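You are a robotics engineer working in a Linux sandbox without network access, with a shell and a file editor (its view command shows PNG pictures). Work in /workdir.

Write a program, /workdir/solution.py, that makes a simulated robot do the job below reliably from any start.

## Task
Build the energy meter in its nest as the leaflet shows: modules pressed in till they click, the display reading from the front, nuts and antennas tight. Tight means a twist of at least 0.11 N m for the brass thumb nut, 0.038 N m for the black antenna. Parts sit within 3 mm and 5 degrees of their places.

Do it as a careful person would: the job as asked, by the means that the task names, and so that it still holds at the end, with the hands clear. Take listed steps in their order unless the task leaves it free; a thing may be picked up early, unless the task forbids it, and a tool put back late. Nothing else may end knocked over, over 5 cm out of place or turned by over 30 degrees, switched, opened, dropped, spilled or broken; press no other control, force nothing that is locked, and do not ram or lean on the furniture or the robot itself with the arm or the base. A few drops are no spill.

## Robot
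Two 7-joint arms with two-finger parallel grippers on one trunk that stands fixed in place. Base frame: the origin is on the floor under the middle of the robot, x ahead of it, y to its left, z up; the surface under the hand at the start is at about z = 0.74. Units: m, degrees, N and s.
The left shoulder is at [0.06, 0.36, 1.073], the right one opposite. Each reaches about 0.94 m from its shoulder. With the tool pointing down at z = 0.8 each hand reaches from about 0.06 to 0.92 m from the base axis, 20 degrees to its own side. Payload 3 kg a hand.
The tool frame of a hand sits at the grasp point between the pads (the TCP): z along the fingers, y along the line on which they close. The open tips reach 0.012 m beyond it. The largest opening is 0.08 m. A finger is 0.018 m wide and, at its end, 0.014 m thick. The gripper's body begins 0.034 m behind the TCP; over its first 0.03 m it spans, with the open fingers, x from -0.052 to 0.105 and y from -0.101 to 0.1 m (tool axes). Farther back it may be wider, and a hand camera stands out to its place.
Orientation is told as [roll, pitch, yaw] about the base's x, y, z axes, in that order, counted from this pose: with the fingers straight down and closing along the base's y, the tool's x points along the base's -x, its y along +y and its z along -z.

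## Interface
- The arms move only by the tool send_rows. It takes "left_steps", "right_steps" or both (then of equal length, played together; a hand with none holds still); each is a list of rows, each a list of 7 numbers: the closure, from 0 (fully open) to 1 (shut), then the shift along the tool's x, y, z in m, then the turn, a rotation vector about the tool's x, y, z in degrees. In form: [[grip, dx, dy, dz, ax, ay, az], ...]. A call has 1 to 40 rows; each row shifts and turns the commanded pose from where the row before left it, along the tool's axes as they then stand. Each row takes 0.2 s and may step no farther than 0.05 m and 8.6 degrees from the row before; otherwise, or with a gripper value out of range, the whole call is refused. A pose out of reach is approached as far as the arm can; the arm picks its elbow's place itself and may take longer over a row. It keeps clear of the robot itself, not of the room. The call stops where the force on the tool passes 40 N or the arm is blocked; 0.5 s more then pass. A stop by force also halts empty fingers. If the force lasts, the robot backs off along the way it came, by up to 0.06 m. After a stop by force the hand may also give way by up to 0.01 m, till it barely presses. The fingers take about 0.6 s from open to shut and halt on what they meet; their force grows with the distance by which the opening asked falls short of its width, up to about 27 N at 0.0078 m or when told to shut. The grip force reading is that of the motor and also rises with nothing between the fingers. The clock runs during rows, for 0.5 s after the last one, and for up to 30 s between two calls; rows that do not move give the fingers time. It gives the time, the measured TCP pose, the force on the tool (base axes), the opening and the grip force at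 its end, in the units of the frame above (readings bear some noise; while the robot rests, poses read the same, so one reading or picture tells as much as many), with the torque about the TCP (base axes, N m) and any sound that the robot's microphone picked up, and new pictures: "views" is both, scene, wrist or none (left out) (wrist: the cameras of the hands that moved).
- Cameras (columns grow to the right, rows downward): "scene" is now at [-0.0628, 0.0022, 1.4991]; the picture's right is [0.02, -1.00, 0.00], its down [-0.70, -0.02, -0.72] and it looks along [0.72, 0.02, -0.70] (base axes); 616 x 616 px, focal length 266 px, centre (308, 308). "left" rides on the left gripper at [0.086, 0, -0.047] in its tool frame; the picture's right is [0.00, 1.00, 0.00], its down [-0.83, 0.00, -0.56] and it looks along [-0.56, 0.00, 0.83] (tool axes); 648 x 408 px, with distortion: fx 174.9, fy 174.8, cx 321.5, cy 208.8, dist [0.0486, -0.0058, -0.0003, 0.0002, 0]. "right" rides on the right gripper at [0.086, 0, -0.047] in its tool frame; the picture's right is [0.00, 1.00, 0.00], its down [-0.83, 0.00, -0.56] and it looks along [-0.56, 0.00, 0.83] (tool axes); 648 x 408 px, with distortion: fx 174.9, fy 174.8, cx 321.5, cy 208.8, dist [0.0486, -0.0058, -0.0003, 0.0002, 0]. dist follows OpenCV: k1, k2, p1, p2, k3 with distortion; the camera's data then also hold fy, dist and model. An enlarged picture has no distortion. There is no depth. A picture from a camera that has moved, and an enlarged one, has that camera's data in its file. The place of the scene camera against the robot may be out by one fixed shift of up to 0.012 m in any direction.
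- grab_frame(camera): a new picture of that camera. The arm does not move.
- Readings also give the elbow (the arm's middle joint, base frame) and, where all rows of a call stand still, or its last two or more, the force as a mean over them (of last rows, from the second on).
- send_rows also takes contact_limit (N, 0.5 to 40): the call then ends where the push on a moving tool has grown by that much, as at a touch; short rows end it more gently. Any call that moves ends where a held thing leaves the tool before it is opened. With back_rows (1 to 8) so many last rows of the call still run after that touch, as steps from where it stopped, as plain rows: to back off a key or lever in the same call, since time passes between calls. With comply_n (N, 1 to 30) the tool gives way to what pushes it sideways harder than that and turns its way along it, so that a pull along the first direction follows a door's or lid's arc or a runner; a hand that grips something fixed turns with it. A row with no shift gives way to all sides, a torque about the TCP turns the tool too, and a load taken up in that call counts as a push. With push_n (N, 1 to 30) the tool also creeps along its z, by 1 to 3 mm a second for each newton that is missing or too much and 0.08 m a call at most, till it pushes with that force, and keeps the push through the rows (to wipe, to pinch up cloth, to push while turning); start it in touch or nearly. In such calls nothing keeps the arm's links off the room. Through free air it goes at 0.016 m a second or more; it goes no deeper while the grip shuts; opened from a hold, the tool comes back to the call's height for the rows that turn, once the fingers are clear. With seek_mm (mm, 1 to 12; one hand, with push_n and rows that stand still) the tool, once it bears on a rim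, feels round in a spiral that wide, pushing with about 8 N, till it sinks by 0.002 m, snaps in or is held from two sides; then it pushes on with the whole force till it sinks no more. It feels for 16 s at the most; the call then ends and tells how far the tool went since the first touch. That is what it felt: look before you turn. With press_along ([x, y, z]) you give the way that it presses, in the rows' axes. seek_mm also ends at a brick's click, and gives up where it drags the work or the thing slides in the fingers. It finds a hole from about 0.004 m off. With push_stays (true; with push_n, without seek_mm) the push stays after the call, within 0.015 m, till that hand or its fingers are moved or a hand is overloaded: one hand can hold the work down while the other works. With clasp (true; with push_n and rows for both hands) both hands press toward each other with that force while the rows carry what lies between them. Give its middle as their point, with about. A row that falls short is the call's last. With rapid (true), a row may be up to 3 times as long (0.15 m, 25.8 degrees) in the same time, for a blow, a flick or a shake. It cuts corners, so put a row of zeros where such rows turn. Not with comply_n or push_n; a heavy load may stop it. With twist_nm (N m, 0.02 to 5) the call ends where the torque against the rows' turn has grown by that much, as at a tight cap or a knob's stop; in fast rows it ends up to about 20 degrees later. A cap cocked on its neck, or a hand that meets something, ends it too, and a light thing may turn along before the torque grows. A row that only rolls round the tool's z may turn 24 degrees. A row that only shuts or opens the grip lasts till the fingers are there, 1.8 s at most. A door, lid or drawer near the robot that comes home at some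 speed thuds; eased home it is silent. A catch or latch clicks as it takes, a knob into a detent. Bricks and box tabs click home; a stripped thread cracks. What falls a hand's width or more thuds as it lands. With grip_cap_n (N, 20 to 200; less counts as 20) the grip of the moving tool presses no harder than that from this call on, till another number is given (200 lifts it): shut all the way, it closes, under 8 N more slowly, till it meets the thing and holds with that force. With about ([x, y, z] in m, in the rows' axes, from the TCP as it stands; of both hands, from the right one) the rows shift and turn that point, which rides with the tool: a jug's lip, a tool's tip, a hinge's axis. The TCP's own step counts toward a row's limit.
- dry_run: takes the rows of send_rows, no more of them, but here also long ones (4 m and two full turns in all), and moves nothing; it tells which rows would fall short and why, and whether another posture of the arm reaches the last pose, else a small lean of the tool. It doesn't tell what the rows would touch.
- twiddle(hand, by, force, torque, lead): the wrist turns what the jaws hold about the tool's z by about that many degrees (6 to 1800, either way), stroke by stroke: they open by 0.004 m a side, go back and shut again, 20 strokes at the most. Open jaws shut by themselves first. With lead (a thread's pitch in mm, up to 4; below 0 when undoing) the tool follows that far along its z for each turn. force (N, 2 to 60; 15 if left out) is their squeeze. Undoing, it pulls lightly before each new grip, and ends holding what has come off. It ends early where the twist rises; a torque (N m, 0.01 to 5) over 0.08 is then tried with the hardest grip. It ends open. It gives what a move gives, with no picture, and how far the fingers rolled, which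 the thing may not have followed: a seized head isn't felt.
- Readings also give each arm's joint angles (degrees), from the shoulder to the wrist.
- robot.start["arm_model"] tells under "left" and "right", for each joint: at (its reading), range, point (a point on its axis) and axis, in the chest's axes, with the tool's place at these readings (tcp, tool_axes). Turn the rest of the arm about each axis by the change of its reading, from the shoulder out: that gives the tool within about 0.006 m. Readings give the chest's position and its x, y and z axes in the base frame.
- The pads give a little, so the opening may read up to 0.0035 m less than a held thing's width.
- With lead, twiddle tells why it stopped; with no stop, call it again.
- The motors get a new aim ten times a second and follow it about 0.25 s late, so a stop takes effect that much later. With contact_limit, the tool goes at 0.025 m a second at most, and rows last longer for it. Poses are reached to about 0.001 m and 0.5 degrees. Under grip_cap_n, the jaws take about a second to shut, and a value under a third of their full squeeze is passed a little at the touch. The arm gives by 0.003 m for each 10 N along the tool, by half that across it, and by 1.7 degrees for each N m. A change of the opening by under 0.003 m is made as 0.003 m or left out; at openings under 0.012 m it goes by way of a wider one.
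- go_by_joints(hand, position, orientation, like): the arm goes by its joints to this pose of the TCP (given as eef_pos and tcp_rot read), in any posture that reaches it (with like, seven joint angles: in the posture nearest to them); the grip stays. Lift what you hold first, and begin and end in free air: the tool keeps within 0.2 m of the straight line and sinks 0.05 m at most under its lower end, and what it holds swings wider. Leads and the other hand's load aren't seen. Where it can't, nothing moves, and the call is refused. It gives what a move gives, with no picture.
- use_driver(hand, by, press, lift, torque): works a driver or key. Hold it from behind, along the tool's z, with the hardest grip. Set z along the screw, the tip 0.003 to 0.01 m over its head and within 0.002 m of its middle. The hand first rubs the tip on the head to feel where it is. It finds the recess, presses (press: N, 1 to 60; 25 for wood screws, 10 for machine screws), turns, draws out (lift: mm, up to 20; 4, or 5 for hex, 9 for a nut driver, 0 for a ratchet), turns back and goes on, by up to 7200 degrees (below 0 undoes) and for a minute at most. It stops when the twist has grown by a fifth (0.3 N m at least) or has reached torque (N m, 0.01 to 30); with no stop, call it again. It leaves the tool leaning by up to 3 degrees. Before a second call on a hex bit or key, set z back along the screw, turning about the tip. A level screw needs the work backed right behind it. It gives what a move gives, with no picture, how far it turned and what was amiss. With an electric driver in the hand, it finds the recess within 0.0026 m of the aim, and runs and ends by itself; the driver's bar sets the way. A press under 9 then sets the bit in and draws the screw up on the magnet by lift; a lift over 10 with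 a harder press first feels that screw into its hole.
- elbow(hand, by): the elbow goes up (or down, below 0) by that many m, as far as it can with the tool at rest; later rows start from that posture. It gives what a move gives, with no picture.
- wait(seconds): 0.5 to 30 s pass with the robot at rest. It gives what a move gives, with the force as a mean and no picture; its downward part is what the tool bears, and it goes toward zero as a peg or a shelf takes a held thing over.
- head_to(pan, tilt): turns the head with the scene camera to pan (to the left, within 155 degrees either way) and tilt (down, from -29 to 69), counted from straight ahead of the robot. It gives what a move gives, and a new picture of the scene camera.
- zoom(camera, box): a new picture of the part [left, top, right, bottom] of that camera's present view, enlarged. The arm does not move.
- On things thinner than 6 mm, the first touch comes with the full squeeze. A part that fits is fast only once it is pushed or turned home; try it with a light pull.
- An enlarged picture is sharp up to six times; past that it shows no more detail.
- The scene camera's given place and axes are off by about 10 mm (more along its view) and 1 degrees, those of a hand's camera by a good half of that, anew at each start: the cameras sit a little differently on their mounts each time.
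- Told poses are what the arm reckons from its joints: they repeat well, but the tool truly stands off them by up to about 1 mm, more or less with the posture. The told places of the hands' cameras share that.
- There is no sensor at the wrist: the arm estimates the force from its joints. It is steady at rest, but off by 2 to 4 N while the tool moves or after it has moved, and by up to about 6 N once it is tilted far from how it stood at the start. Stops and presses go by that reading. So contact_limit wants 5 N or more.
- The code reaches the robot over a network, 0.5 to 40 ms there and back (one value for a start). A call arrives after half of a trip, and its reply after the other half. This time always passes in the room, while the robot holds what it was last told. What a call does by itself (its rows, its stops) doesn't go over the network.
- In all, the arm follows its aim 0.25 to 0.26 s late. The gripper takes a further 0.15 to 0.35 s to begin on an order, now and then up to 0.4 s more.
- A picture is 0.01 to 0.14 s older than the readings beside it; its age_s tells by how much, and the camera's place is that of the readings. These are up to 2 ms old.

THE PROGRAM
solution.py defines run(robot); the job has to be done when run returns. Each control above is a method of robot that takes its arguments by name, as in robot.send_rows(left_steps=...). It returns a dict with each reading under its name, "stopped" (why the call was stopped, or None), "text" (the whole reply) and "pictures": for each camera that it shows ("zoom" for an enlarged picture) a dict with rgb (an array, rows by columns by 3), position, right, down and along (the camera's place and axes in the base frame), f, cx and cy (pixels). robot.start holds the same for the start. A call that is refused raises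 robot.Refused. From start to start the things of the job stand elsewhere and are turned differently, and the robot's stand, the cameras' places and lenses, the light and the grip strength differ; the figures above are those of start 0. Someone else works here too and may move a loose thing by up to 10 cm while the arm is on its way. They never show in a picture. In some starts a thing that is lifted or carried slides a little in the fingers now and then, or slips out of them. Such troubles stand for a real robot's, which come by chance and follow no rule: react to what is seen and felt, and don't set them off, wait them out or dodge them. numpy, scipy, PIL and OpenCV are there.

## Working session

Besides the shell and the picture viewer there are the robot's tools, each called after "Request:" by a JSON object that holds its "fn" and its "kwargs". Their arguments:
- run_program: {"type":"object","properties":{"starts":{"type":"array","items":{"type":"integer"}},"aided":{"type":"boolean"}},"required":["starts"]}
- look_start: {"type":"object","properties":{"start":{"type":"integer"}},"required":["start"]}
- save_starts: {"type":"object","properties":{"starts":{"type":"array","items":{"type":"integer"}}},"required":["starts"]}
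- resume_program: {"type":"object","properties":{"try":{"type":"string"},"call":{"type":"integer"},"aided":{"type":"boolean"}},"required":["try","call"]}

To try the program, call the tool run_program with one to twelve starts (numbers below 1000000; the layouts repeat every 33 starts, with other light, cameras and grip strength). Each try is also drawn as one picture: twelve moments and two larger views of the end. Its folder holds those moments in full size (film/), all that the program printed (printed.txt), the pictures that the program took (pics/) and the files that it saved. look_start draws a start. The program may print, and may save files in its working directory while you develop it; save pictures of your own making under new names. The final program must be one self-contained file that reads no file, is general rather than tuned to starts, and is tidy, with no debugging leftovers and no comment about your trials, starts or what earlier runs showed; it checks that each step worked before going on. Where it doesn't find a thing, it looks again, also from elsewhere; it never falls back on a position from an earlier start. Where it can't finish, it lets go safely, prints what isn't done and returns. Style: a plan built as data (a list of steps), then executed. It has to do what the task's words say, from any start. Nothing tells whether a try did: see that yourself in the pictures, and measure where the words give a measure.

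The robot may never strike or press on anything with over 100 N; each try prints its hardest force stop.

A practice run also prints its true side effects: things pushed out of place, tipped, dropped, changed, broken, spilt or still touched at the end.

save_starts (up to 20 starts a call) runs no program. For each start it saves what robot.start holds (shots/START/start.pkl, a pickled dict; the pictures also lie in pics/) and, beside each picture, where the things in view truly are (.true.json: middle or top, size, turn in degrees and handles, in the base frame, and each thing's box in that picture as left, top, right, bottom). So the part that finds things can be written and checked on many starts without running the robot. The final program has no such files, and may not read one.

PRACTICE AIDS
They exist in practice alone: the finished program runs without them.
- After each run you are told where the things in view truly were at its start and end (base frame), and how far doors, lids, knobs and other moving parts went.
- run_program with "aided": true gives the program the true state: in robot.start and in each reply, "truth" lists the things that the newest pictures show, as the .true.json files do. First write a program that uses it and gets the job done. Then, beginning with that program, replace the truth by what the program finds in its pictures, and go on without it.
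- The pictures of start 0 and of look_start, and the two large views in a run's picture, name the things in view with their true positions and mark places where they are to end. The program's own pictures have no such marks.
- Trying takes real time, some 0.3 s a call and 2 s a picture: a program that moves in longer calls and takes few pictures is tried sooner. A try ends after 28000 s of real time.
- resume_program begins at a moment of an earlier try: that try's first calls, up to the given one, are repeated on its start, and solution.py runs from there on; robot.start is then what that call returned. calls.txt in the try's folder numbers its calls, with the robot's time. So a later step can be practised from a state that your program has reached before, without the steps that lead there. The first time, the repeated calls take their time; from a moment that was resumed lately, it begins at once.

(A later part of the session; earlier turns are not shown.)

Request:
{"fn": "run_program", "kwargs": {"starts": [0,2,10,11,12,13,14,15,16,17,18,19], "aided": true}}

```text
start 0: the program ran to its end; ended at 2409 s after 1986 calls; force stops 0; side effects: none; picture: runs/024_start0/film.png
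truly, at the start (base frame, m): green power board middle [0.735, 0.22, 0.765], turned -90.0 degrees; purple logic board middle [0.599, 0.212, 0.76], turned 33.0 degrees; white meter cover middle [0.505, 0.0, 0.753], turned 59.0 degrees; cream spacer middle [0.473, -0.211, 0.752], turned -94.0 degrees; cream spacer middle [0.835, -0.285, 0.752], turned 55.0 degrees; cream spacer middle [0.674, -0.352, 0.76], turned -150.0 degrees; cream spacer middle [0.714, -0.331, 0.76], turned -146.0 degrees; black supply module middle [0.747, -0.175, 0.756], turned -90.0 degrees; blue transformer middle [0.781, 0.034, 0.755], turned 16.0 degrees; blue transformer middle [0.545, -0.375, 0.749], turned -119.0 degrees; blue transformer middle [0.635, -0.286, 0.755], turned 115.0 degrees; display module middle [0.674, -0.176, 0.754], turned -54.0 degrees; brown radio module middle [0.68, -0.265, 0.754], turned -90.0 degrees; brass thumb nut middle [0.56, -0.165, 0.754], turned -90.0 degrees; brass thumb nut middle [0.56, -0.217, 0.754], turned -90.0 degrees; brass thumb nut middle [0.56, -0.269, 0.754], turned -90.0 degrees
truly, at the end (base frame, m): green power board middle [0.735, 0.22, 0.765], turned -90.0 degrees; purple logic board middle [0.599, 0.212, 0.76], turned 33.0 degrees; white meter cover middle [0.513, -0.002, 0.753], turned 67.0 degrees; cream spacer middle [0.473, -0.211, 0.752], turned -94.0 degrees; cream spacer middle [0.835, -0.285, 0.752], turned 55.0 degrees; cream spacer middle [0.674, -0.352, 0.76], turned -150.0 degrees; cream spacer middle [0.714, -0.331, 0.76], turned -146.0 degrees; black supply module middle [0.747, -0.175, 0.756], turned -90.0 degrees; blue transformer middle [0.781, 0.034, 0.755], turned 16.0 degrees; blue transformer middle [0.545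, -0.375, 0.749], turned -119.0 degrees; blue transformer middle [0.635, -0.286, 0.755], turned 116.0 degrees; display module middle [0.674, -0.176, 0.754], turned -54.0 degrees; brown radio module middle [0.68, -0.265, 0.754], turned -90.0 degrees; brass thumb nut middle [0.624, -0.06, 0.818], turned -23.0 degrees; brass thumb nut middle [0.56, -0.217, 0.754], turned -90.0 degrees; brass thumb nut middle [0.56, -0.269, 0.754], turned -90.0 degrees
cycle thumb nut: the right arm was stopped: stopped in row 8 (right hand): the held thing left the tool; the commanded pose is now the measured one
cycle thumb nut: the left arm was stopped: stopped in row 5 (left hand): the held thing left the tool; the commanded pose is now the measured one
cycle thumb nut: the fingers do not get down to the thumb nut
cycle thumb nut: the thumb nut has slipped from the fingers
cycle thumb nut: the fingers do not get down to the thumb nut
cycle thumb nut: the thumb nut has slipped from the fingers
cycle thumb nut: the dropped part was not found
cycle thumb nut: the dropped part was not found
cycle thumb nut: the dropped part was not found
cycle thumb nut: the dropped part was not found
cycle thumb nut: the dropped part was not found

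start 2: the program ran to its end; ended at 2277 s after 1693 calls; force stops 0; side effects: em supply is still touched; picture: runs/024_start2/film.png
truly, at the start (base frame, m): green power board middle [0.785, 0.22, 0.765], turned -90.0 degrees; purple logic board middle [0.604, 0.245, 0.754], turned -32.0 degrees; white meter cover middle [0.544, 0.042, 0.753], turned 46.0 degrees; cream spacer middle [0.429, -0.258, 0.752], turned 32.0 degrees; cream spacer middle [0.716, -0.301, 0.76], turned -115.0 degrees; cream spacer middle [0.654, -0.176, 0.76], turned 89.0 degrees; cream spacer middle [0.862, -0.291, 0.752], turned 99.0 degrees; black supply module middle [0.797, -0.175, 0.756], turned -90.0 degrees; blue transformer middle [0.65, -0.308, 0.755], turned -56.0 degrees; blue transformer middle [0.622, -0.375, 0.747], turned -49.0 degrees; blue transformer middle [0.684, -0.353, 0.755], turned -96.0 degrees; display module middle [0.73, -0.195, 0.754], turned -90.0 degrees; brown radio module middle [0.747, -0.257, 0.754], turned 115.0 degrees; brass thumb nut middle [0.61, -0.165, 0.754], turned -90.0 degrees; brass thumb nut middle [0.61, -0.217, 0.754], turned -90.0 degrees; brass thumb nut middle [0.61, -0.269, 0.754], turned -90.0 degrees
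truly, at the end (base frame, m): green power board middle [0.695, -0.009, 0.77], turned -90.0 degrees; purple logic board middle [0.604, 0.245, 0.754], turned -32.0 degrees; white meter cover middle [0.544, 0.042, 0.753], turned 46.0 degrees; cream spacer middle [0.429, -0.258, 0.752], turned 32.0 degrees; cream spacer middle [0.716, -0.301, 0.76], turned -115.0 degrees; cream spacer middle [0.648, -0.034, 0.76], turned 128.0 degrees; cream spacer middle [0.862, -0.291, 0.752], turned 99.0 degrees; black supply module middle [0.696, 0.045, 0.798], turned -91.0 degrees; blue transformer middle [0.369, 0.17, 0.749], turned 89.0 degrees; blue transformer middle [0.622, -0.375, 0.747], turned -49.0 degrees; blue transformer middle [0.684, -0.353, 0.755], turned -96.0 degrees; display module middle [0.73, -0.195, 0.754], turned -90.0 degrees; brown radio module middle [0.747, -0.257, 0.754], turned 115.0 degrees; brass thumb nut middle [0.61, -0.165, 0.754], turned -90.0 degrees; brass thumb nut middle [0.61, -0.217, 0.754], turned -90.0 degrees; brass thumb nut middle [0.61, -0.269, 0.754], turned -90.0 degrees

start 10: the program ran to its end; ended at 2471 s after 1070 calls; force stops 0; side effects: none; picture: runs/024_start10/film.png
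truly, at the start (base frame, m): green power board middle [0.735, 0.27, 0.765], turned -90.0 degrees; purple logic board middle [0.647, 0.27, 0.763], turned -90.0 degrees; white meter cover middle [0.49, 0.065, 0.753], turned -57.0 degrees; cream spacer middle [0.666, -0.298, 0.76], turned 117.0 degrees; cream spacer middle [0.535, -0.302, 0.76], turned -142.0 degrees; cream spacer middle [0.603, -0.29, 0.76], turned -169.0 degrees; cream spacer middle [0.579, -0.32, 0.752], turned -11.0 degrees; black supply module middle [0.747, -0.125, 0.756], turned -90.0 degrees; blue transformer middle [0.904, -0.26, 0.747], turned 45.0 degrees; blue transformer middle [0.8, 0.045, 0.75], turned 35.0 degrees; blue transformer middle [0.805, -0.007, 0.749], turned -4.0 degrees; display module middle [0.666, -0.15, 0.754], turned 35.0 degrees; brown radio module middle [0.68, -0.215, 0.754], turned -90.0 degrees; brass thumb nut middle [0.56, -0.115, 0.754], turned -90.0 degrees; brass thumb nut middle [0.56, -0.167, 0.754], turned -90.0 degrees; brass thumb nut middle [0.56, -0.219, 0.754], turned -90.0 degrees
truly, at the end (base frame, m): green power board middle [0.643, 0.039, 0.77], turned -90.0 degrees; purple logic board middle [0.645, 0.04, 0.794], turned -90.0 degrees; white meter cover middle [0.645, 0.055, 0.798], turned -90.0 degrees; cream spacer middle [0.624, 0.119, 0.775], turned 25.0 degrees; cream spacer middle [0.666, -0.01, 0.775], turned 88.0 degrees; cream spacer middle [0.665, 0.12, 0.775], turned -32.0 degrees; cream spacer middle [0.624, -0.011, 0.775], turned -87.0 degrees; black supply module middle [0.643, 0.093, 0.772], turned -90.0 degrees; blue transformer middle [0.643, 0.013, 0.773], turned 90.0 degrees; blue transformer middle [0.643, 0.061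, 0.773], turned -89.0 degrees; blue transformer middle [0.643, 0.037, 0.773], turned 90.0 degrees; display module middle [0.645, 0.088, 0.796], turned -90.0 degrees; brown radio module middle [0.645, 0.018, 0.796], turned -90.0 degrees; brass thumb nut middle [0.665, 0.119, 0.813], turned -136.0 degrees; brass thumb nut middle [0.623, 0.119, 0.813], turned 84.0 degrees; brass thumb nut middle [0.665, -0.011, 0.813], turned -137.0 degrees
press supply module: the supply module is not where it was seen
press transformer: no hand gets at the transformer where it was

start 11: the program ran to its end; ended at 2668 s after 1215 calls; force stops 0; side effects: none; picture: runs/024_start11/film.png
truly, at the start (base frame, m): green power board middle [0.73, 0.193, 0.765], turned 82.0 degrees; purple logic board middle [0.477, 0.022, 0.746], turned -87.0 degrees; white meter cover middle [0.51, 0.212, 0.753], turned -171.0 degrees; cream spacer middle [0.777, -0.125, 0.76], turned -175.0 degrees; cream spacer middle [0.799, 0.087, 0.752], turned -24.0 degrees; cream spacer middle [0.854, -0.263, 0.752], turned 113.0 degrees; cream spacer middle [0.761, -0.34, 0.76], turned -103.0 degrees; black supply module middle [0.752, -0.186, 0.756], turned 104.0 degrees; blue transformer middle [0.515, -0.172, 0.751], turned 167.0 degrees; blue transformer middle [0.758, -0.077, 0.755], turned -56.0 degrees; blue transformer middle [0.683, -0.37, 0.752], turned -90.0 degrees; display module middle [0.68, -0.195, 0.754], turned -90.0 degrees; brown radio module middle [0.68, -0.265, 0.754], turned -90.0 degrees; brass thumb nut middle [0.56, -0.165, 0.754], turned -90.0 degrees; brass thumb nut middle [0.56, -0.217, 0.754], turned -90.0 degrees; brass thumb nut middle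 [0.56, -0.269, 0.754], turned -90.0 degrees
truly, at the end (base frame, m): green power board middle [0.645, -0.011, 0.77], turned -90.0 degrees; purple logic board middle [0.644, -0.011, 0.794], turned -90.0 degrees; white meter cover middle [0.645, 0.005, 0.798], turned -90.0 degrees; cream spacer middle [0.623, 0.069, 0.775], turned 134.0 degrees; cream spacer middle [0.666, 0.069, 0.775], turned -40.0 degrees; cream spacer middle [0.666, -0.061, 0.775], turned -47.0 degrees; cream spacer middle [0.624, -0.061, 0.775], turned 47.0 degrees; black supply module middle [0.645, 0.043, 0.772], turned -90.0 degrees; blue transformer middle [0.645, -0.013, 0.773], turned 91.0 degrees; blue transformer middle [0.645, 0.011, 0.773], turned 90.0 degrees; blue transformer middle [0.645, -0.037, 0.773], turned 90.0 degrees; display module middle [0.644, 0.037, 0.796], turned -90.0 degrees; brown radio module middle [0.644, -0.033, 0.796], turned -90.0 degrees; brass thumb nut middle [0.665, 0.069, 0.813], turned 163.0 degrees; brass thumb nut middle [0.623, 0.069, 0.813], turned 6.0 degrees; brass thumb nut middle [0.665, -0.061, 0.813], turned -54.0 degrees
press supply module: the supply module is not where it was seen
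screw thumb nut: the right arm was stopped: stopped in row 12 (right hand): the held thing left the tool; the commanded pose is now the measured one

start 12: the program ran to its end; ended at 2372 s after 1053 calls; force stops 0; side effects: none; picture: runs/024_start12/film.png
truly, at the start (base frame, m): green power board middle [0.785, 0.22, 0.765], turned -90.0 degrees; purple logic board middle [0.541, 0.26, 0.751], turned -111.0 degrees; white meter cover middle [0.562, 0.106, 0.753], turned 3.0 degrees; cream spacer middle [0.512, -0.333, 0.752], turned 9.0 degrees; cream spacer middle [0.793, -0.091, 0.76], turned -146.0 degrees; cream spacer middle [0.855, -0.147, 0.752], turned 72.0 degrees; cream spacer middle [0.782, -0.306, 0.76], turned -85.0 degrees; black supply module middle [0.797, -0.175, 0.756], turned -90.0 degrees; blue transformer middle [0.688, -0.256, 0.755], turned -136.0 degrees; blue transformer middle [0.938, -0.316, 0.747], turned -21.0 degrees; blue transformer middle [0.83, -0.324, 0.755], turned 7.0 degrees; display module middle [0.73, -0.195, 0.754], turned -90.0 degrees; brown radio module middle [0.742, -0.254, 0.754], turned 16.0 degrees; brass thumb nut middle [0.61, -0.165, 0.754], turned -90.0 degrees; brass thumb nut middle [0.61, -0.217, 0.754], turned -90.0 degrees; brass thumb nut middle [0.61, -0.269, 0.754], turned -90.0 degrees
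truly, at the end (base frame, m): green power board middle [0.695, -0.01, 0.77], turned -90.0 degrees; purple logic board middle [0.694, -0.01, 0.794], turned -90.0 degrees; white meter cover middle [0.695, 0.004, 0.798], turned -90.0 degrees; cream spacer middle [0.673, -0.061, 0.776], turned 158.0 degrees; cream spacer middle [0.715, 0.069, 0.775], turned -114.0 degrees; cream spacer middle [0.674, 0.069, 0.775], turned -108.0 degrees; cream spacer middle [0.715, -0.061, 0.776], turned 76.0 degrees; black supply module middle [0.695, 0.044, 0.772], turned -90.0 degrees; blue transformer middle [0.695, 0.012, 0.773], turned 90.0 degrees; blue transformer middle [0.695, -0.036, 0.773], turned -90.0 degrees; blue transformer middle [0.695, -0.012, 0.773], turned 90.0 degrees; display module middle [0.694, 0.038, 0.796], turned -90.0 degrees; brown radio module middle [0.694, -0.032, 0.796], turned -90.0 degrees; brass thumb nut middle [0.715, 0.069, 0.813], turned 133.0 degrees; brass thumb nut middle [0.673, 0.069, 0.813], turned -177.0 degrees; brass thumb nut middle [0.715, -0.061, 0.813], turned 132.0 degrees
press transformer: no hand gets at the transformer where it was
press transformer: the transformer is not where it was seen
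lay spacer: the spacer is not where it was seen

start 13: the program ran to its end; ended at 2462 s after 1028 calls; force stops 0; side effects: none; picture: runs/024_start13/film.png
truly, at the start (base frame, m): green power board middle [0.739, 0.19, 0.765], turned -154.0 degrees; purple logic board middle [0.56, 0.178, 0.752], turned 94.0 degrees; white meter cover middle [0.537, -0.045, 0.753], turned 152.0 degrees; cream spacer middle [0.715, -0.393, 0.76], turned 125.0 degrees; cream spacer middle [0.432, -0.311, 0.752], turned -32.0 degrees; cream spacer middle [0.805, -0.422, 0.746], turned 0.0 degrees; cream spacer middle [0.821, -0.371, 0.76], turned -66.0 degrees; black supply module middle [0.797, -0.225, 0.756], turned -90.0 degrees; blue transformer middle [0.8, -0.143, 0.755], turned -77.0 degrees; blue transformer middle [0.938, -0.277, 0.747], turned 43.0 degrees; blue transformer middle [0.848, -0.314, 0.75], turned -14.0 degrees; display module middle [0.73, -0.245, 0.754], turned -90.0 degrees; brown radio module middle [0.72, -0.306, 0.754], turned 85.0 degrees; brass thumb nut middle [0.61, -0.215, 0.754], turned -90.0 degrees; brass thumb nut middle [0.61, -0.267, 0.754], turned -90.0 degrees; brass thumb nut middle [0.61, -0.319, 0.754], turned -90.0 degrees
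truly, at the end (base frame, m): green power board middle [0.695, -0.061, 0.77], turned -90.0 degrees; purple logic board middle [0.695, -0.061, 0.794], turned -90.0 degrees; white meter cover middle [0.695, -0.045, 0.798], turned -90.0 degrees; cream spacer middle [0.673, 0.019, 0.775], turned 163.0 degrees; cream spacer middle [0.715, -0.111, 0.776], turned 56.0 degrees; cream spacer middle [0.674, -0.111, 0.775], turned 114.0 degrees; cream spacer middle [0.716, 0.02, 0.775], turned 68.0 degrees; black supply module middle [0.695, -0.007, 0.772], turned -90.0 degrees; blue transformer middle [0.695, -0.039, 0.773], turned 90.0 degrees; blue transformer middle [0.695, -0.063, 0.773], turned 90.0 degrees; display module middle [0.695, -0.013, 0.796], turned -90.0 degrees; brown radio module middle [0.695, -0.083, 0.796], turned -90.0 degrees; brass thumb nut middle [0.715, 0.02, 0.813], turned 87.0 degrees; brass thumb nut middle [0.673, 0.02, 0.813], turned 131.0 degrees; brass thumb nut middle [0.715, -0.11, 0.813], turned 70.0 degrees; brass thumb nut middle [0.673, -0.11, 0.813], turned 12.0 degrees
press transformer: the transformer is not where it was seen
solution.py:2141: UserWarning: Gimbal lock detected. Setting third angle to zero since it is not possible to uniquely determine all angles.
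  _wrap(_G,'plan_move',lambda m,t,*a: L('  plan %.0fs'%t,m.arm.name,DT(a[2]@m.grasp),'>',DT(m.goal@m.grasp),'w',m.width,'last',m.last,'cost %.1f'%m.cost))
press transformer: no hand gets at the transformer where it was

start 14: the program ran to its end; ended at 2423 s after 1045 calls; force stops 0; side effects: none; picture: runs/024_start14/film.png
truly, at the start (base frame, m): green power board middle [0.736, 0.371, 0.763], turned -128.0 degrees; purple logic board middle [0.567, 0.074, 0.753], turned 95.0 degrees; white meter cover middle [0.435, 0.189, 0.749], turned 147.0 degrees; cream spacer middle [0.532, -0.118, 0.752], turned -42.0 degrees; cream spacer middle [0.711, -0.22, 0.76], turned 48.0 degrees; cream spacer middle [0.641, -0.278, 0.752], turned -87.0 degrees; cream spacer middle [0.783, -0.144, 0.76], turned -71.0 degrees; black supply module middle [0.797, -0.075, 0.756], turned -90.0 degrees; blue transformer middle [0.852, 0.034, 0.747], turned -59.0 degrees; blue transformer middle [0.813, -0.111, 0.755], turned 153.0 degrees; blue transformer middle [0.799, -0.032, 0.755], turned 93.0 degrees; display module middle [0.712, -0.08, 0.754], turned -2.0 degrees; brown radio module middle [0.716, -0.161, 0.754], turned 85.0 degrees; brass thumb nut middle [0.61, -0.065, 0.754], turned -90.0 degrees; brass thumb nut middle [0.61, -0.117, 0.754], turned -90.0 degrees; brass thumb nut middle [0.61, -0.169, 0.754], turned -90.0 degrees
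truly, at the end (base frame, m): green power board middle [0.695, 0.09, 0.77], turned -90.0 degrees; purple logic board middle [0.695, 0.089, 0.794], turned -90.0 degrees; white meter cover middle [0.695, 0.104, 0.798], turned -90.0 degrees; cream spacer middle [0.674, 0.17, 0.775], turned -177.0 degrees; cream spacer middle [0.716, 0.039, 0.776], turned -149.0 degrees; cream spacer middle [0.674, 0.04, 0.775], turned -161.0 degrees; cream spacer middle [0.716, 0.169, 0.775], turned 113.0 degrees; black supply module middle [0.695, 0.144, 0.772], turned -90.0 degrees; blue transformer middle [0.695, 0.088, 0.773], turned 90.0 degrees; blue transformer middle [0.695, 0.064, 0.773], turned 90.0 degrees; blue transformer middle [0.695, 0.112, 0.773], turned 90.0 degrees; display module middle [0.695, 0.137, 0.796], turned -90.0 degrees; brown radio module middle [0.695, 0.067, 0.796], turned -90.0 degrees; brass thumb nut middle [0.716, 0.169, 0.813], turned 154.0 degrees; brass thumb nut middle [0.674, 0.17, 0.813], turned -104.0 degrees; brass thumb nut middle [0.715, 0.039, 0.813], turned 136.0 degrees
press transformer: the fingers do not get down to the transformer
press transformer: the transformer is not where it was seen

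start 15: the program ran to its end; ended at 2499 s after 1156 calls; force stops 0; side effects: none; picture: runs/024_start15/film.png
truly, at the start (base frame, m): green power board middle [0.785, 0.22, 0.765], turned -90.0 degrees; purple logic board middle [0.648, 0.249, 0.761], turned 19.0 degrees; white meter cover middle [0.498, 0.05, 0.749], turned 97.0 degrees; cream spacer middle [0.813, -0.344, 0.76], turned 178.0 degrees; cream spacer middle [0.82, -0.071, 0.76], turned -131.0 degrees; cream spacer middle [0.49, -0.328, 0.752], turned -88.0 degrees; cream spacer middle [0.744, -0.372, 0.752], turned -48.0 degrees; black supply module middle [0.797, -0.175, 0.756], turned -90.0 degrees; blue transformer middle [0.733, -0.322, 0.755], turned 28.0 degrees; blue transformer middle [0.494, -0.213, 0.747], turned 150.0 degrees; blue transformer middle [0.871, -0.279, 0.747], turned -28.0 degrees; display module middle [0.713, -0.176, 0.754], turned 75.0 degrees; brown radio module middle [0.73, -0.265, 0.754], turned -90.0 degrees; brass thumb nut middle [0.61, -0.165, 0.754], turned -90.0 degrees; brass thumb nut middle [0.61, -0.217, 0.754], turned -90.0 degrees; brass thumb nut middle [0.61, -0.269, 0.754], turned -90.0 degrees
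truly, at the end (base frame, m): green power board middle [0.694, -0.011, 0.77], turned -90.0 degrees; purple logic board middle [0.694, -0.011, 0.794], turned -90.0 degrees; white meter cover middle [0.694, 0.005, 0.798], turned -90.0 degrees; cream spacer middle [0.674, 0.069, 0.775], turned -64.0 degrees; cream spacer middle [0.715, 0.07, 0.775], turned 79.0 degrees; cream spacer middle [0.673, -0.061, 0.775], turned -15.0 degrees; cream spacer middle [0.715, -0.061, 0.775], turned -49.0 degrees; black supply module middle [0.694, 0.043, 0.772], turned -90.0 degrees; blue transformer middle [0.694, -0.013, 0.773], turned -90.0 degrees; blue transformer middle [0.694, 0.011, 0.773], turned 90.0 degrees; blue transformer middle [0.694, -0.037, 0.773], turned 91.0 degrees; display module middle [0.694, 0.037, 0.796], turned -90.0 degrees; brown radio module middle [0.694, -0.033, 0.796], turned -90.0 degrees; brass thumb nut middle [0.716, 0.07, 0.813], turned 130.0 degrees; brass thumb nut middle [0.674, 0.07, 0.813], turned -7.0 degrees; brass thumb nut middle [0.716, -0.06, 0.813], turned 115.0 degrees
press radio module: the radio module has been moved
lay cover: the cover does not go into its place

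start 16: the program ran to its end; ended at 153 s after 150 calls; force stops 0; side effects: none; picture: runs/024_start16/film.png
truly, at the start (base frame, m): green power board middle [0.735, 0.27, 0.765], turned -90.0 degrees; purple logic board middle [0.494, 0.091, 0.752], turned 0.0 degrees; white meter cover middle [0.427, 0.258, 0.749], turned 65.0 degrees; cream spacer middle [0.825, -0.232, 0.752], turned 170.0 degrees; cream spacer middle [0.717, -0.212, 0.76], turned 31.0 degrees; cream spacer middle [0.798, -0.072, 0.746], turned 88.0 degrees; cream spacer middle [0.774, -0.3, 0.76], turned -71.0 degrees; black supply module middle [0.747, -0.125, 0.756], turned -90.0 degrees; blue transformer middle [0.638, -0.325, 0.747], turned -171.0 degrees; blue transformer middle [0.443, -0.129, 0.747], turned 173.0 degrees; blue transformer middle [0.698, -0.287, 0.755], turned -169.0 degrees; display module middle [0.663, -0.133, 0.754], turned 112.0 degrees; brown radio module middle [0.68, -0.215, 0.754], turned -90.0 degrees; brass thumb nut middle [0.56, -0.115, 0.754], turned -90.0 degrees; brass thumb nut middle [0.542, -0.16, 0.754], turned 81.0 degrees; brass thumb nut middle [0.56, -0.219, 0.754], turned -90.0 degrees
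truly, at the end (base frame, m): green power board middle [0.735, 0.27, 0.765], turned -90.0 degrees; purple logic board middle [0.494, 0.091, 0.752], turned 0.0 degrees; white meter cover middle [0.427, 0.258, 0.749], turned 65.0 degrees; cream spacer middle [0.825, -0.232, 0.752], turned 170.0 degrees; cream spacer middle [0.717, -0.212, 0.76], turned 31.0 degrees; cream spacer middle [0.798, -0.072, 0.746], turned 88.0 degrees; cream spacer middle [0.774, -0.3, 0.76], turned -71.0 degrees; black supply module middle [0.747, -0.125, 0.756], turned -90.0 degrees; blue transformer middle [0.638, -0.325, 0.747], turned -171.0 degrees; blue transformer middle [0.443, -0.129, 0.747], turned 173.0 degrees; blue transformer middle [0.698, -0.287, 0.755], turned -169.0 degrees; display module middle [0.663, -0.133, 0.754], turned 112.0 degrees; brown radio module middle [0.68, -0.215, 0.754], turned -90.0 degrees; brass thumb nut middle [0.56, -0.115, 0.754], turned -90.0 degrees; brass thumb nut middle [0.542, -0.16, 0.754], turned 81.0 degrees; brass thumb nut middle [0.56, -0.219, 0.754], turned -90.0 degrees
take bearings: the left camera does not see the fingers
take bearings: the left camera does not see the fingers
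take bearings: the left camera does not see the fingers
take bearings: the left camera does not see the fingers
take bearings: the left camera does not see the fingers
take bearings: the left camera does not see the fingers
take bearings: the left camera does not see the fingers
take bearings: the left camera does not see the fingers
take bearings: the left camera does not see the fingers
take bearings: the left camera does not see the fingers
take bearings: the left camera does not see the fingers
take bearings: the left camera does not see the fingers
take bearings: the left camera does not see the fingers
take bearings: the left camera does not see the fingers

start 17: the program ran to its end; ended at 2429 s after 1070 calls; force stops 0; side effects: none; picture: runs/024_start17/film.png
truly, at the start (base frame, m): green power board middle [0.735, 0.27, 0.765], turned -90.0 degrees; purple logic board middle [0.647, 0.27, 0.763], turned -90.0 degrees; white meter cover middle [0.493, 0.313, 0.753], turned 1.0 degrees; cream spacer middle [0.665, -0.282, 0.76], turned 114.0 degrees; cream spacer middle [0.799, -0.07, 0.746], turned -97.0 degrees; cream spacer middle [0.37, -0.203, 0.752], turned 133.0 degrees; cream spacer middle [0.398, -0.144, 0.752], turned 157.0 degrees; black supply module middle [0.747, -0.125, 0.756], turned -90.0 degrees; blue transformer middle [0.892, -0.202, 0.747], turned -142.0 degrees; blue transformer middle [0.634, -0.131, 0.755], turned 136.0 degrees; blue transformer middle [0.774, -0.228, 0.755], turned 175.0 degrees; display module middle [0.68, -0.145, 0.754], turned -90.0 degrees; brown radio module middle [0.68, -0.215, 0.754], turned -90.0 degrees; brass thumb nut middle [0.56, -0.115, 0.754], turned -90.0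 degrees; brass thumb nut middle [0.56, -0.167, 0.754], turned -90.0 degrees; brass thumb nut middle [0.572, -0.23, 0.754], turned -104.0 degrees
truly, at the end (base frame, m): green power board middle [0.643, 0.039, 0.77], turned -90.0 degrees; purple logic board middle [0.643, 0.039, 0.794], turned -90.0 degrees; white meter cover middle [0.644, 0.054, 0.798], turned -90.0 degrees; cream spacer middle [0.665, -0.011, 0.775], turned -82.0 degrees; cream spacer middle [0.665, 0.12, 0.775], turned 127.0 degrees; cream spacer middle [0.623, -0.01, 0.775], turned 43.0 degrees; cream spacer middle [0.623, 0.12, 0.775], turned 142.0 degrees; black supply module middle [0.643, 0.093, 0.772], turned -90.0 degrees; blue transformer middle [0.643, 0.061, 0.773], turned 90.0 degrees; blue transformer middle [0.643, 0.037, 0.773], turned -90.0 degrees; display module middle [0.643, 0.087, 0.796], turned -90.0 degrees; brown radio module middle [0.643, 0.017, 0.796], turned -90.0 degrees; brass thumb nut middle [0.665, 0.12, 0.813], turned -97.0 degrees; brass thumb nut middle [0.623, 0.119, 0.813], turned -51.0 degrees; brass thumb nut middle [0.665, -0.01, 0.813], turned 56.0 degrees; brass thumb nut middle [0.623, -0.011, 0.813], turned -76.0 degrees
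press transformer: the right arm was stopped: stopped in row 6 (right hand): the held thing left the tool; the commanded pose is now the measured one

start 18: the program ran to its end; ended at 2426 s after 1021 calls; force stops 0; side effects: none; picture: runs/024_start18/film.png
truly, at the start (base frame, m): green power board middle [0.788, 0.336, 0.765], turned -92.0 degrees; purple logic board middle [0.697, 0.32, 0.763], turned -90.0 degrees; white meter cover middle [0.558, 0.283, 0.753], turned 179.0 degrees; cream spacer middle [0.805, 0.16, 0.76], turned -88.0 degrees; cream spacer middle [0.895, -0.218, 0.752], turned -117.0 degrees; cream spacer middle [0.69, -0.14, 0.76], turned -170.0 degrees; cream spacer middle [0.905, -0.155, 0.752], turned 1.0 degrees; black supply module middle [0.797, -0.075, 0.756], turned -90.0 degrees; blue transformer middle [0.851, -0.137, 0.749], turned -1.0 degrees; blue transformer middle [0.667, -0.247, 0.755], turned -171.0 degrees; blue transformer middle [0.539, -0.092, 0.747], turned 39.0 degrees; display module middle [0.73, -0.095, 0.754], turned -90.0 degrees; brown radio module middle [0.73, -0.165, 0.754], turned -90.0 degrees; brass thumb nut middle [0.61, -0.065, 0.754], turned -90.0 degrees; brass thumb nut middle [0.61, -0.117, 0.754], turned -90.0 degrees; brass thumb nut middle [0.626, -0.181, 0.754], turned 113.0 degrees
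truly, at the end (base frame, m): green power board middle [0.694, 0.089, 0.77], turned -90.0 degrees; purple logic board middle [0.694, 0.09, 0.794], turned -90.0 degrees; white meter cover middle [0.695, 0.104, 0.798], turned -90.0 degrees; cream spacer middle [0.715, 0.17, 0.775], turned 162.0 degrees; cream spacer middle [0.674, 0.039, 0.775], turned 36.0 degrees; cream spacer middle [0.673, 0.169, 0.775], turned 129.0 degrees; cream spacer middle [0.715, 0.04, 0.775], turned -105.0 degrees; black supply module middle [0.694, 0.143, 0.772], turned -90.0 degrees; blue transformer middle [0.694, 0.087, 0.773], turned 90.0 degrees; blue transformer middle [0.694, 0.063, 0.773], turned 90.0 degrees; blue transformer middle [0.694, 0.111, 0.773], turned 90.0 degrees; display module middle [0.694, 0.138, 0.796], turned -90.0 degrees; brown radio module middle [0.694, 0.068, 0.796], turned -90.0 degrees; brass thumb nut middle [0.715, 0.169, 0.813], turned 146.0 degrees; brass thumb nut middle [0.673, 0.169, 0.813], turned -1.0 degrees; brass thumb nut middle [0.715, 0.039, 0.813], turned -112.0 degrees
press supply module: the supply module is not where it was seen

start 19: the program ran to its end; ended at 2662 s after 1232 calls; force stops 0; side effects: none; picture: runs/024_start19/film.png
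truly, at the start (base frame, m): green power board middle [0.735, 0.22, 0.765], turned -90.0 degrees; purple logic board middle [0.647, 0.22, 0.763], turned -90.0 degrees; white meter cover middle [0.542, 0.245, 0.757], turned -104.0 degrees; cream spacer middle [0.76, -0.14, 0.76], turned -27.0 degrees; cream spacer middle [0.739, -0.25, 0.76], turned 116.0 degrees; cream spacer middle [0.864, -0.233, 0.752], turned 177.0 degrees; cream spacer middle [0.773, -0.223, 0.76], turned -54.0 degrees; black supply module middle [0.747, -0.175, 0.756], turned -90.0 degrees; blue transformer middle [0.495, -0.19, 0.747], turned -148.0 degrees; blue transformer middle [0.791, -0.306, 0.753], turned 0.0 degrees; blue transformer middle [0.621, -0.379, 0.747], turned -168.0 degrees; display module middle [0.68, -0.195, 0.754], turned -90.0 degrees; brown radio module middle [0.68, -0.265, 0.754], turned -90.0 degrees; brass thumb nut middle [0.574, -0.152, 0.754], turned 178.0 degrees; brass thumb nut middle [0.56, -0.217, 0.754], turned -90.0 degrees; brass thumb nut middle [0.56, -0.269, 0.754], turned -90.0 degrees
truly, at the end (base frame, m): green power board middle [0.644, -0.011, 0.77], turned -90.0 degrees; purple logic board middle [0.645, -0.01, 0.794], turned -90.0 degrees; white meter cover middle [0.645, 0.005, 0.798], turned -90.0 degrees; cream spacer middle [0.666, 0.069, 0.775], turned 24.0 degrees; cream spacer middle [0.665, -0.06, 0.775], turned 130.0 degrees; cream spacer middle [0.624, -0.061, 0.775], turned -85.0 degrees; cream spacer middle [0.624, 0.07, 0.775], turned -113.0 degrees; black supply module middle [0.644, 0.043, 0.772], turned -90.0 degrees; blue transformer middle [0.644, 0.011, 0.773], turned 90.0 degrees; blue transformer middle [0.644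, -0.013, 0.773], turned 90.0 degrees; blue transformer middle [0.644, -0.037, 0.773], turned 91.0 degrees; display module middle [0.645, 0.038, 0.796], turned -90.0 degrees; brown radio module middle [0.645, -0.032, 0.796], turned -90.0 degrees; brass thumb nut middle [0.665, 0.07, 0.813], turned -96.0 degrees; brass thumb nut middle [0.623, 0.07, 0.813], turned 80.0 degrees; brass thumb nut middle [0.665, -0.06, 0.813], turned 43.0 degrees
lay power board: the power board has slipped from the fingers
press transformer: the right arm was stopped: forced drop
press transformer: the fingers missed the transformer
press transformer: the right arm was stopped: forced drop
press transformer: the transformer has been moved
press transformer: the left arm was stopped: stopped in row 15 (left hand): the held thing left the tool; the commanded pose is now the measured one
lay spacer: the right arm was stopped: forced drop
press display: the right arm was stopped: forced drop
lay cover: the left arm was stopped: stopped in row 7 (left hand): the held thing left the tool; the commanded pose is now the measured one
screw thumb nut: the right arm was stopped: forced drop
```

```bash
cd /workdir/runs; for s in 10 11 12 13 14 15 17 18 19; do echo "== $s"; grep -E 'RESULT|GAVE|TIME|Traceback' 024_start$s/log.txt; tail -1 024_start$s/log.txt; done; cat 024_start10/printed.txt | tail -30; ls 024_start10 | head -50
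```

```text
== 10
1068 5072s RESULT True
1068 5072s RESULT True
== 11
1213 5158s RESULT True
1213 5158s RESULT True
== 12
1051 4855s RESULT True
1051 4855s RESULT True
== 13
1026 4944s RESULT True
1026 4944s RESULT True
== 14
1043 5044s RESULT True
1043 5044s RESULT True
== 15
1154 5180s RESULT True
1154 5180s RESULT True
== 17
1068 5059s RESULT True
1068 5059s RESULT True
== 18
1019 5111s RESULT True
1019 5111s RESULT True
== 19
1229 5191s RESULT True
1232 5195s    . elbow right [2.3, -31.0, -18.6, 158.9, -12.4, 51.4, -6.0]
press supply module: the supply module is not where it was seen
press transformer: no hand gets at the transformer where it was
calls.pkl
calls.txt
film
film.png
fits.pkl
log.txt
pics
printed.txt
solution.py
state_0.pkl
state_1.pkl
state_10.pkl
state_11.pkl
state_12.pkl
state_13.pkl
state_14.pkl
state_15.pkl
state_16.pkl
state_17.pkl
state_18.pkl
state_19.pkl
state_2.pkl
state_20.pkl
state_21.pkl
state_22.pkl
state_3.pkl
state_4.pkl
state_5.pkl
state_6.pkl
state_7.pkl
state_8.pkl
state_9.pkl
v0007.view
v0007_2.view
v0015.view
v0015_4.view
v0022.view
v0026.view
v0030.view
v0034.view
v0041.view
v0045.view
v0049.view
v0058.view
v0062.view
v0068.view
v0077.view
v0084.view
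v0092.view
v0102.view
```

View /workdir/runs/024_start10/film.png

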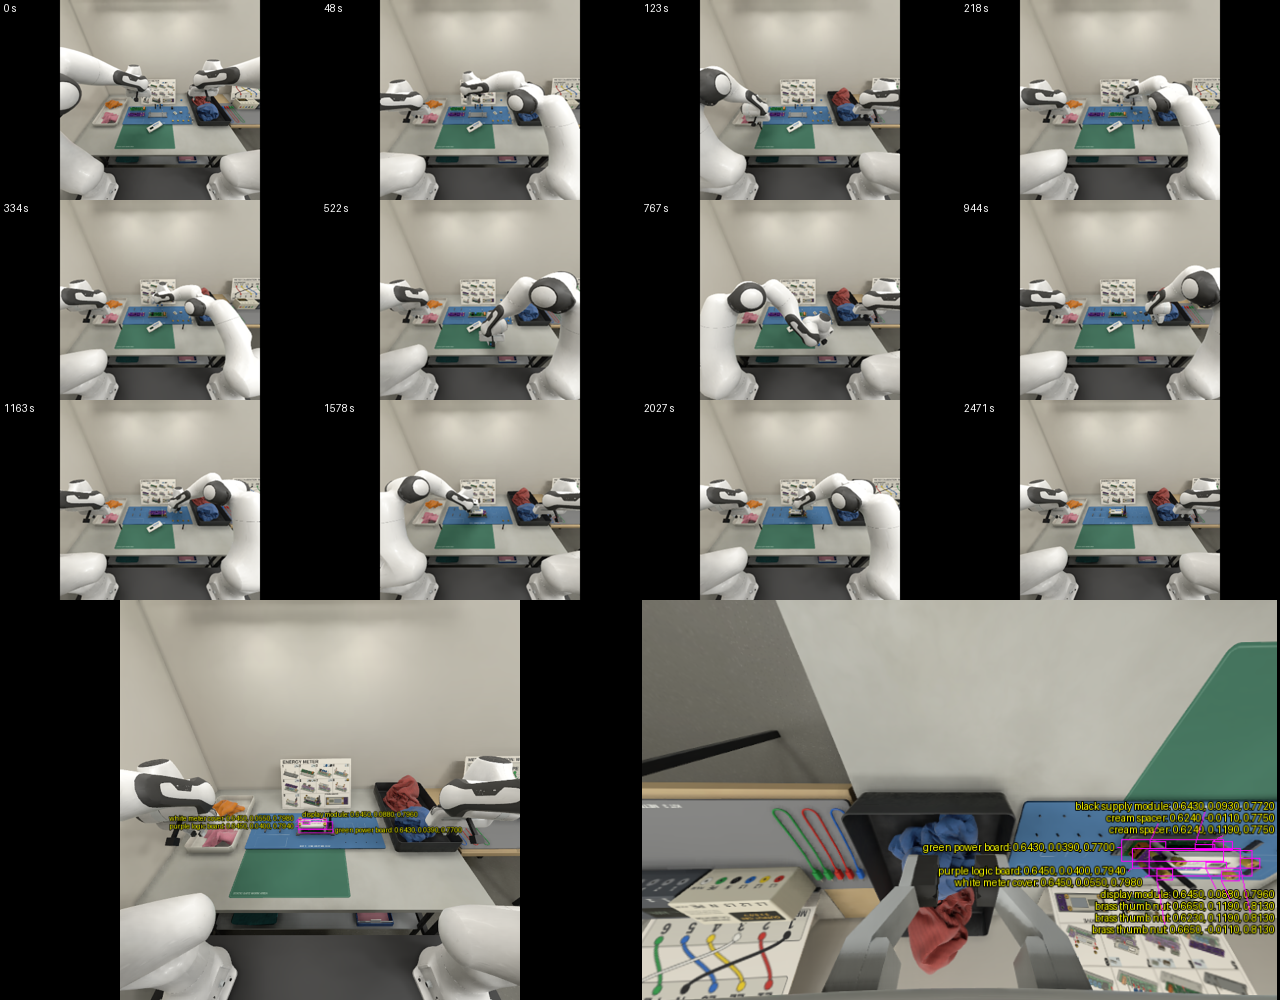

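```bash
cd /workdir/dev; grep -n 'STEP 1[69]\|STEP 2[01]' ../runs/024_start10/log.txt; awk '/STEP 19/{f=1} f' ../runs/024_start10/log.txt | cut -c1-330
```

```text
399: 852 2247s STEP 16 screw thumb nut
458: 967 3963s STEP 19 screw thumb nut
475:1001 4445s STEP 20 screw antenna
489:1033 4807s STEP 21 screw antenna
 967 3963s STEP 19 screw thumb nut
 971 3967s   locate thumb nut 0.79 [ 559.3 -271.6  754.1] y0.0 t0.0 off [-1.08 -0.79  0.11]
 971 3967s   mark [0.29 0.  ]
 971 3968s   plan 0s right [ 559.3 -271.6  765. ] [-90.  -0.  -0.] > [623.9 -10.2 824. ] [-0.1  0.   0. ] w 18.0 last True cost 1.4
 977 3975s   refine thumb nut 0.83 [ 560.3 -270.6  754.2] y0.0 t0.0 moved [0.93 1.01 0.24]
 977 3975s   mark [1.08 0.  ]
 986 3994s   hold thumb nut 0.96 [623.2 -10.8 825.9] y89.6 t0.3 moved [ 0.19  0.14 -0.26] [ 0.03 -0.33  0.  ]
 987 3995s   fit align NEST 0.89 [644.1  39.5 756.3] y-90.2 t0.0 moved [-0.86 -0.28 -0.13] [ 0.   -0.   -0.05]
 989 3998s   home [622.8 -10.6 824. ] [-0.2  0.3 -0. ]
 990 4005s    . send_rows {'contact_limit': 5} [623.  -10.7 829.7] F [-0.5, 0.3, 1.9] gap 17.0 stopped in row 11 (right hand): touch
 991 4059s    . send_rows {'push_n': 8, 'seek_mm': 2} [623.  -10.7 828.7] F [2.1, 3.1, 9.7] gap 17.0 the right tool went since the first touch: [-0.0002, -0.0001, -0.0006]
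 993 4066s   pushed [622.6 -10.8 828.8] [3.7 4.7 0.9] True
 994 4177s    . twiddle {'hand': 'right', 'by': 900, 'force': 15, 'torque': 0.154, 'lead': 0.8} [623.8 -10.9 826.2] F [-1.6, 0.4, 0.8] gap 28.2 fingers rolled: 900.0|strokes: 7
 996 4321s    . twiddle {'hand': 'right', 'by': 900, 'force': 15, 'torque': 0.154, 'lead': 0.8} [622.9 -11.  822.2] F [-1.2, 0.8, 1.8] gap 28.4 fingers rolled: 900.0|strokes: 7
 998 4419s    . twiddle {'hand': 'right', 'by': 900, 'force': 15, 'torque': 0.154, 'lead': 0.8} [623.8 -11.1 823.6] F [0.0, 0.6, 0.3] gap 26.3 fingers rolled: 417.0|strokes: 5|stopped: the twist at the wrist rose to the torque asked for
1000 4444s    . twiddle {'hand': 'right', 'by': 300, 'force': 15, 'torque': 0.132, 'lead': 0.8} [622.5 -10.6 823.9] F [-0.5, 0.8, 0.7] gap 26.3 fingers rolled: 2.0|strokes: 2|stopped: the twist at the wrist rose to the torque asked for
1001 4445s SNAP 20 call 1001 rss 294 cpu 188
1001 4445s STEP 20 screw antenna
1005 4450s   locate antenna 0.79 [ 473.4 -198.7  777. ] y0.0 t0.0 off [-0.54 -0.02 -0.61]
1005 4450s   plan 0s right [ 473.4 -198.7  809.5] [-14.7   0.    0. ] > [662.8 -38.3 862.5] [-60.1   0.    0. ] w 11.8 last True cost 1.3
1011 4454s   refine antenna 0.78 [ 473.1 -198.4  777.2] y150.3 t0.0 moved [-0.25  0.3  -0.21]
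1020 4473s   hold antenna 0.88 [662.9 -37.6 841.9] y105.3 t0.2 moved [-0.15  0.36 -0.23] [-0.04 -0.12 -0.  ]
1021 4473s   fit align LOGIC 0.96 [645.   40.  788.4] y-90.2 t0.0 moved [ 0.01  0.29 -0.08] [ 0.   -0.   -0.04]
1023 4476s   home [662.6 -38.6 862.4] [-60.2   0.1   0. ]
1024 4485s    . send_rows {'contact_limit': 5} [662.9 -38.4 864.9] F [-1.5, 0.1, 2.4] gap 10.0 stopped in row 12 (right hand): touch
1025 4555s    . send_rows {'push_n': 8, 'seek_mm': 2} [662.6 -38.8 864.7] F [2.6, 5.4, 6.4] gap 10.0 the right tool went since the first touch: [-0.0003, -0.0004, -0.0002]
1027 4564s   pushed [662.4 -38.8 865. ] [2.4 5.  3.3] True
1028 4694s    . twiddle {'hand': 'right', 'by': 900, 'force': 15, 'torque': 0.0532, 'lead': 0.7} [663.  -38.6 862.7] F [-0.9, -0.6, 0.6] gap 18.3 fingers rolled: 460.0|strokes: 9
1030 4787s    . twiddle {'hand': 'right', 'by': 900, 'force': 15, 'torque': 0.0532, 'lead': 0.7} [663.4 -38.3 861.6] F [-2.0, 0.5, 1.0] gap 18.1 fingers rolled: 592.0|strokes: 8|stopped: the twist at the wrist rose to the torque asked for
1032 4806s    . twiddle {'hand': 'right', 'by': 300, 'force': 15, 'torque': 0.045599999999999995, 'lead': 0.7} [662.3 -38.7 862.7] F [-0.7, -0.1, 1.1] gap 18.1 fingers rolled: 0.0|strokes: 2|stopped: the twist at the wrist rose to the torque asked for
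1033 4807s SNAP 21 call 1033 rss 294 cpu 189
1033 4807s STEP 21 screw antenna
1039 4813s   locate antenna 0.73 [474.6 379.3 777.1] y-0.0 t0.0 off [ 0.07  0.04 -0.07]
1039 4813s   plan 0s left [474.6 379.3 809.5] [-30.   0.   0.] > [626.8 -38.2 862.5] [-15.1   0.    0. ] w 11.8 last True cost 1.3
1045 4816s   refine antenna 0.73 [474.5 379.3 777.2] y135.0 t0.0 moved [-0.11 -0.05 -0.24]
1053 4829s    . elbow left [23.1, 39.4, 14.2, 92.4, -11.4, 49.7, 26.6]
1055 4831s   hold antenna 0.65 [626.9 -38.  840.9] y149.9 t0.2 moved [-0.04  0.29 -0.01] [-0.01 -0.03 -0.  ]
1056 4832s   fit align LOGIC 1.00 [644.6  40.3 788.3] y-90.2 t0.0 moved [-0.34  0.52 -0.17] [ 0.   -0.   -0.04]
1058 4833s   home [626.2 -37.9 862. ] [-15.2   0.    0. ]
1059 4838s    . send_rows {'contact_limit': 5} [626.3 -37.9 864.3] F [-1.6, 0.6, 1.2] gap 10.0 stopped in row 10 (left hand): touch
1060 4885s    . send_rows {'push_n': 8, 'seek_mm': 2} [626.8 -38.1 864.1] F [-3.9, 1.5, 8.4] gap 10.0 the left tool went since the first touch: [0.0004, -0.0001, -0.0001]
1062 4890s   pushed [627.  -38.3 864.1] [-2.5  0.9  1.6] True
1063 4999s    . twiddle {'hand': 'left', 'by': 900, 'force': 15, 'torque': 0.0532, 'lead': 0.7} [626.4 -37.8 863.2] F [-0.7, -0.5, -0.9] gap 18.1 fingers rolled: 900.0|strokes: 10
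1065 5042s    . twiddle {'hand': 'left', 'by': 900, 'force': 15, 'torque': 0.0532, 'lead': 0.7} [626.  -38.3 862.2] F [-1.1, -1.0, -0.1] gap 18.1 fingers rolled: 156.0|strokes: 3|stopped: the twist at the wrist rose to the torque asked for
1067 5071s    . twiddle {'hand': 'left', 'by': 300, 'force': 15, 'torque': 0.045599999999999995, 'lead': 0.7} [626.5 -38.  861.8] F [-0.8, -2.1, -0.7] gap 18.1 fingers rolled: 2.0|strokes: 2|stopped: the twist at the wrist rose to the torque asked for
1068 5072s SNAP 22 call 1068 rss 294 cpu 190
1068 5072s RESULT True
```

```bash
cd /workdir/dev; head -30 ../runs/024_start16/log.txt | cut -c1-250; grep -n 'does not see the fingers' -B45 -A12 src/30_arm.py src/20_pictures.py src/80_job.py | cut -d- -f3- | cut -c1-200 | head -120
```

```text
   0    0s SNAP 0 call 0 rss 104 cpu 1
   0    0s STEP 0 take bearings
   7   11s   fit calibrate None 0.31 [  2.8  -0.1 -13.5] y-0.4 t0.2 moved [  2.84  -0.07 -13.55] [-0.07 -0.15 -0.38]
   7   11s !! take bearings: the left camera does not see the fingers 
  18   23s   fit calibrate None 0.28 [  3.1  -0.2 -13.3] y-0.3 t0.4 moved [  3.13  -0.25 -13.25] [-0.19 -0.31 -0.33]
  18   23s !! take bearings: the left camera does not see the fingers 
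  29   34s   fit calibrate None 0.31 [  2.9  -0.3 -13.6] y-0.4 t0.2 moved [  2.89  -0.35 -13.59] [-0.09 -0.13 -0.4 ]
  29   34s !! take bearings: the left camera does not see the fingers 
  40   46s   fit calibrate None 0.29 [  2.9  -0.4 -13.8] y-0.3 t0.1 moved [  2.9   -0.39 -13.78] [-0.06 -0.1  -0.32]
  40   46s !! take bearings: the left camera does not see the fingers 
  51   59s   fit calibrate None 0.31 [  3.4  -0.3 -13.2] y-0.4 t0.4 moved [  3.37  -0.28 -13.16] [-0.13 -0.36 -0.38]
  51   59s !! take bearings: the left camera does not see the fingers 
  62   72s   fit calibrate None 0.32 [  2.9  -0.7 -13.6] y-0.3 t0.2 moved [  2.92  -0.72 -13.64] [-0.22 -0.09 -0.35]
  62   72s !! take bearings: the left camera does not see the fingers 
  73   85s   fit calibrate None 0.30 [  3.1  -0.6 -13.5] y-0.3 t0.3 moved [  3.08  -0.65 -13.55] [-0.18 -0.18 -0.31]
  73   85s !! take bearings: the left camera does not see the fingers 
  84   99s   fit calibrate None 0.31 [  3.   -0.7 -13.7] y-0.3 t0.2 moved [  3.03  -0.72 -13.7 ] [-0.19 -0.15 -0.33]
  84   99s !! take bearings: the left camera does not see the fingers 
  95  116s   fit calibrate None 0.30 [  3.2  -0.5 -13.4] y-0.3 t0.3 moved [  3.18  -0.46 -13.43] [-0.11 -0.23 -0.35]
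  95  116s !! take bearings: the left camera does not see the fingers 
 106  132s   fit calibrate None 0.32 [  3.3  -0.4 -13.6] y-0.3 t0.3 moved [  3.26  -0.41 -13.61] [-0.05 -0.25 -0.32]
 106  132s !! take bearings: the left camera does not see the fingers 
 117  147s   fit calibrate None 0.30 [  3.2  -0.3 -13.6] y-0.3 t0.2 moved [  3.2   -0.33 -13.62] [-0.   -0.22 -0.33]
 117  147s !! take bearings: the left camera does not see the fingers 
 128  163s   fit calibrate None 0.28 [  3.1  -0.6 -13.7] y-0.3 t0.2 moved [  3.07  -0.56 -13.73] [-0.1  -0.13 -0.33]
 128  163s !! take bearings: the left camera does not see the fingers 
 139  179s   fit calibrate None 0.31 [  3.3  -0.7 -13.5] y-0.3 t0.3 moved [  3.25  -0.66 -13.52] [-0.2  -0.25 -0.34]
 139  179s !! take bearings: the left camera does not see the fingers 
 150  196s   fit calibrate None 0.27 [  3.1  -0.4 -13.6] y-0.3 t0.2 moved [  3.14  -0.38 -13.59] [-0.03 -0.18 -0.33]
 150  196s !! take bearings: the left camera does not see the fingers 
    def twist(self, degrees, torque, lead):
        """Turn what is between the fingers, stroke by stroke; how far they rolled, and whether the torque was reached."""
        reply = self.read(self.robot.twiddle(hand=self.name, by=degrees, force=15, torque=torque, lead=lead))
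        self.aim, self.opening = self.pose.copy(), self.gap
        return reply.get("fingers rolled", 0), "torque" in str(reply["stopped"])

    def settle(self):
        """Rest a moment, and bring the reckoning of the commanded pose closer to the measured one."""
        self.read(self.robot.wait(seconds=0.5))
        miss = np.r_[self.pose[:3, 3] - self.aim[:3, 3], rotvec(self.pose @ inv(self.aim))]
        self.aim = nudged(self.aim, 0.4 * miss)

    def grip(self, opening, rows=1, **options):
        self.opening = opening
        return self.play([self.aim] * rows, **options)

    def mount(self):
        """The pose of the camera in the tool's frame, as the robot tells it."""
        pose = shift(*(np.mean(self.offsets, axis=0) if self.offsets else CAMERA_AT))
        pose[:3, :3] = CAMERA_AXES
        return pose

    def look(self, points):
        """An enlarged picture of the points, from where the arm rests."""
        told, view = self.camera.zoom(*self.camera.frame(self.pose @ self.mount(), points))
        self.offsets.append(apply(inv(self.pose), told[:3, 3]))
        view.tool = told @ inv(self.mount())
        view.screen = view.tool @ fingers(self.gap)
        return view

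    def calibrate(self):
        """Find how the camera sits on its mount, from the edges of the fingers at two openings."""
        views, edges = [], []
        for opening in (FULL_GAP, 24.0):
            self.grip(opening, rows=5)
            self.settle()
            view = self.look(corners(self.pose @ box(20, opening / 2 + 26, (-25, 19))))
            views.append(View(view.rgb, np.eye(4), view.f, view.centre))
            edges.append(finger_edges((opening + self.gap) / 2))
        edges = {id(view): placed(inv(self.mount()), some) for view, some in zip(views, edges)}
        shifts = [shift(*by) for by in spots(*3 * [np.arange(-15, 15.1, 1.5)])]
        support = sum(edge_support(view, edges[id(view)][::3], shifts) for view in views)
        fit = fit_pose(views, lambda view, _: edges[id(view)], np.eye(4), [10, 10, 10, 1, 1, 1], (2, 1.5, 1, 0.6, 0.4, 0.3),
                       start=shifts[support.argmax()])
        if fit.share < 0.55:
src/30_arm.py:270:            raise Trouble(f"the {self.name} camera does not see the fingers")
        self.camera.error = inv(fit.pose)
```

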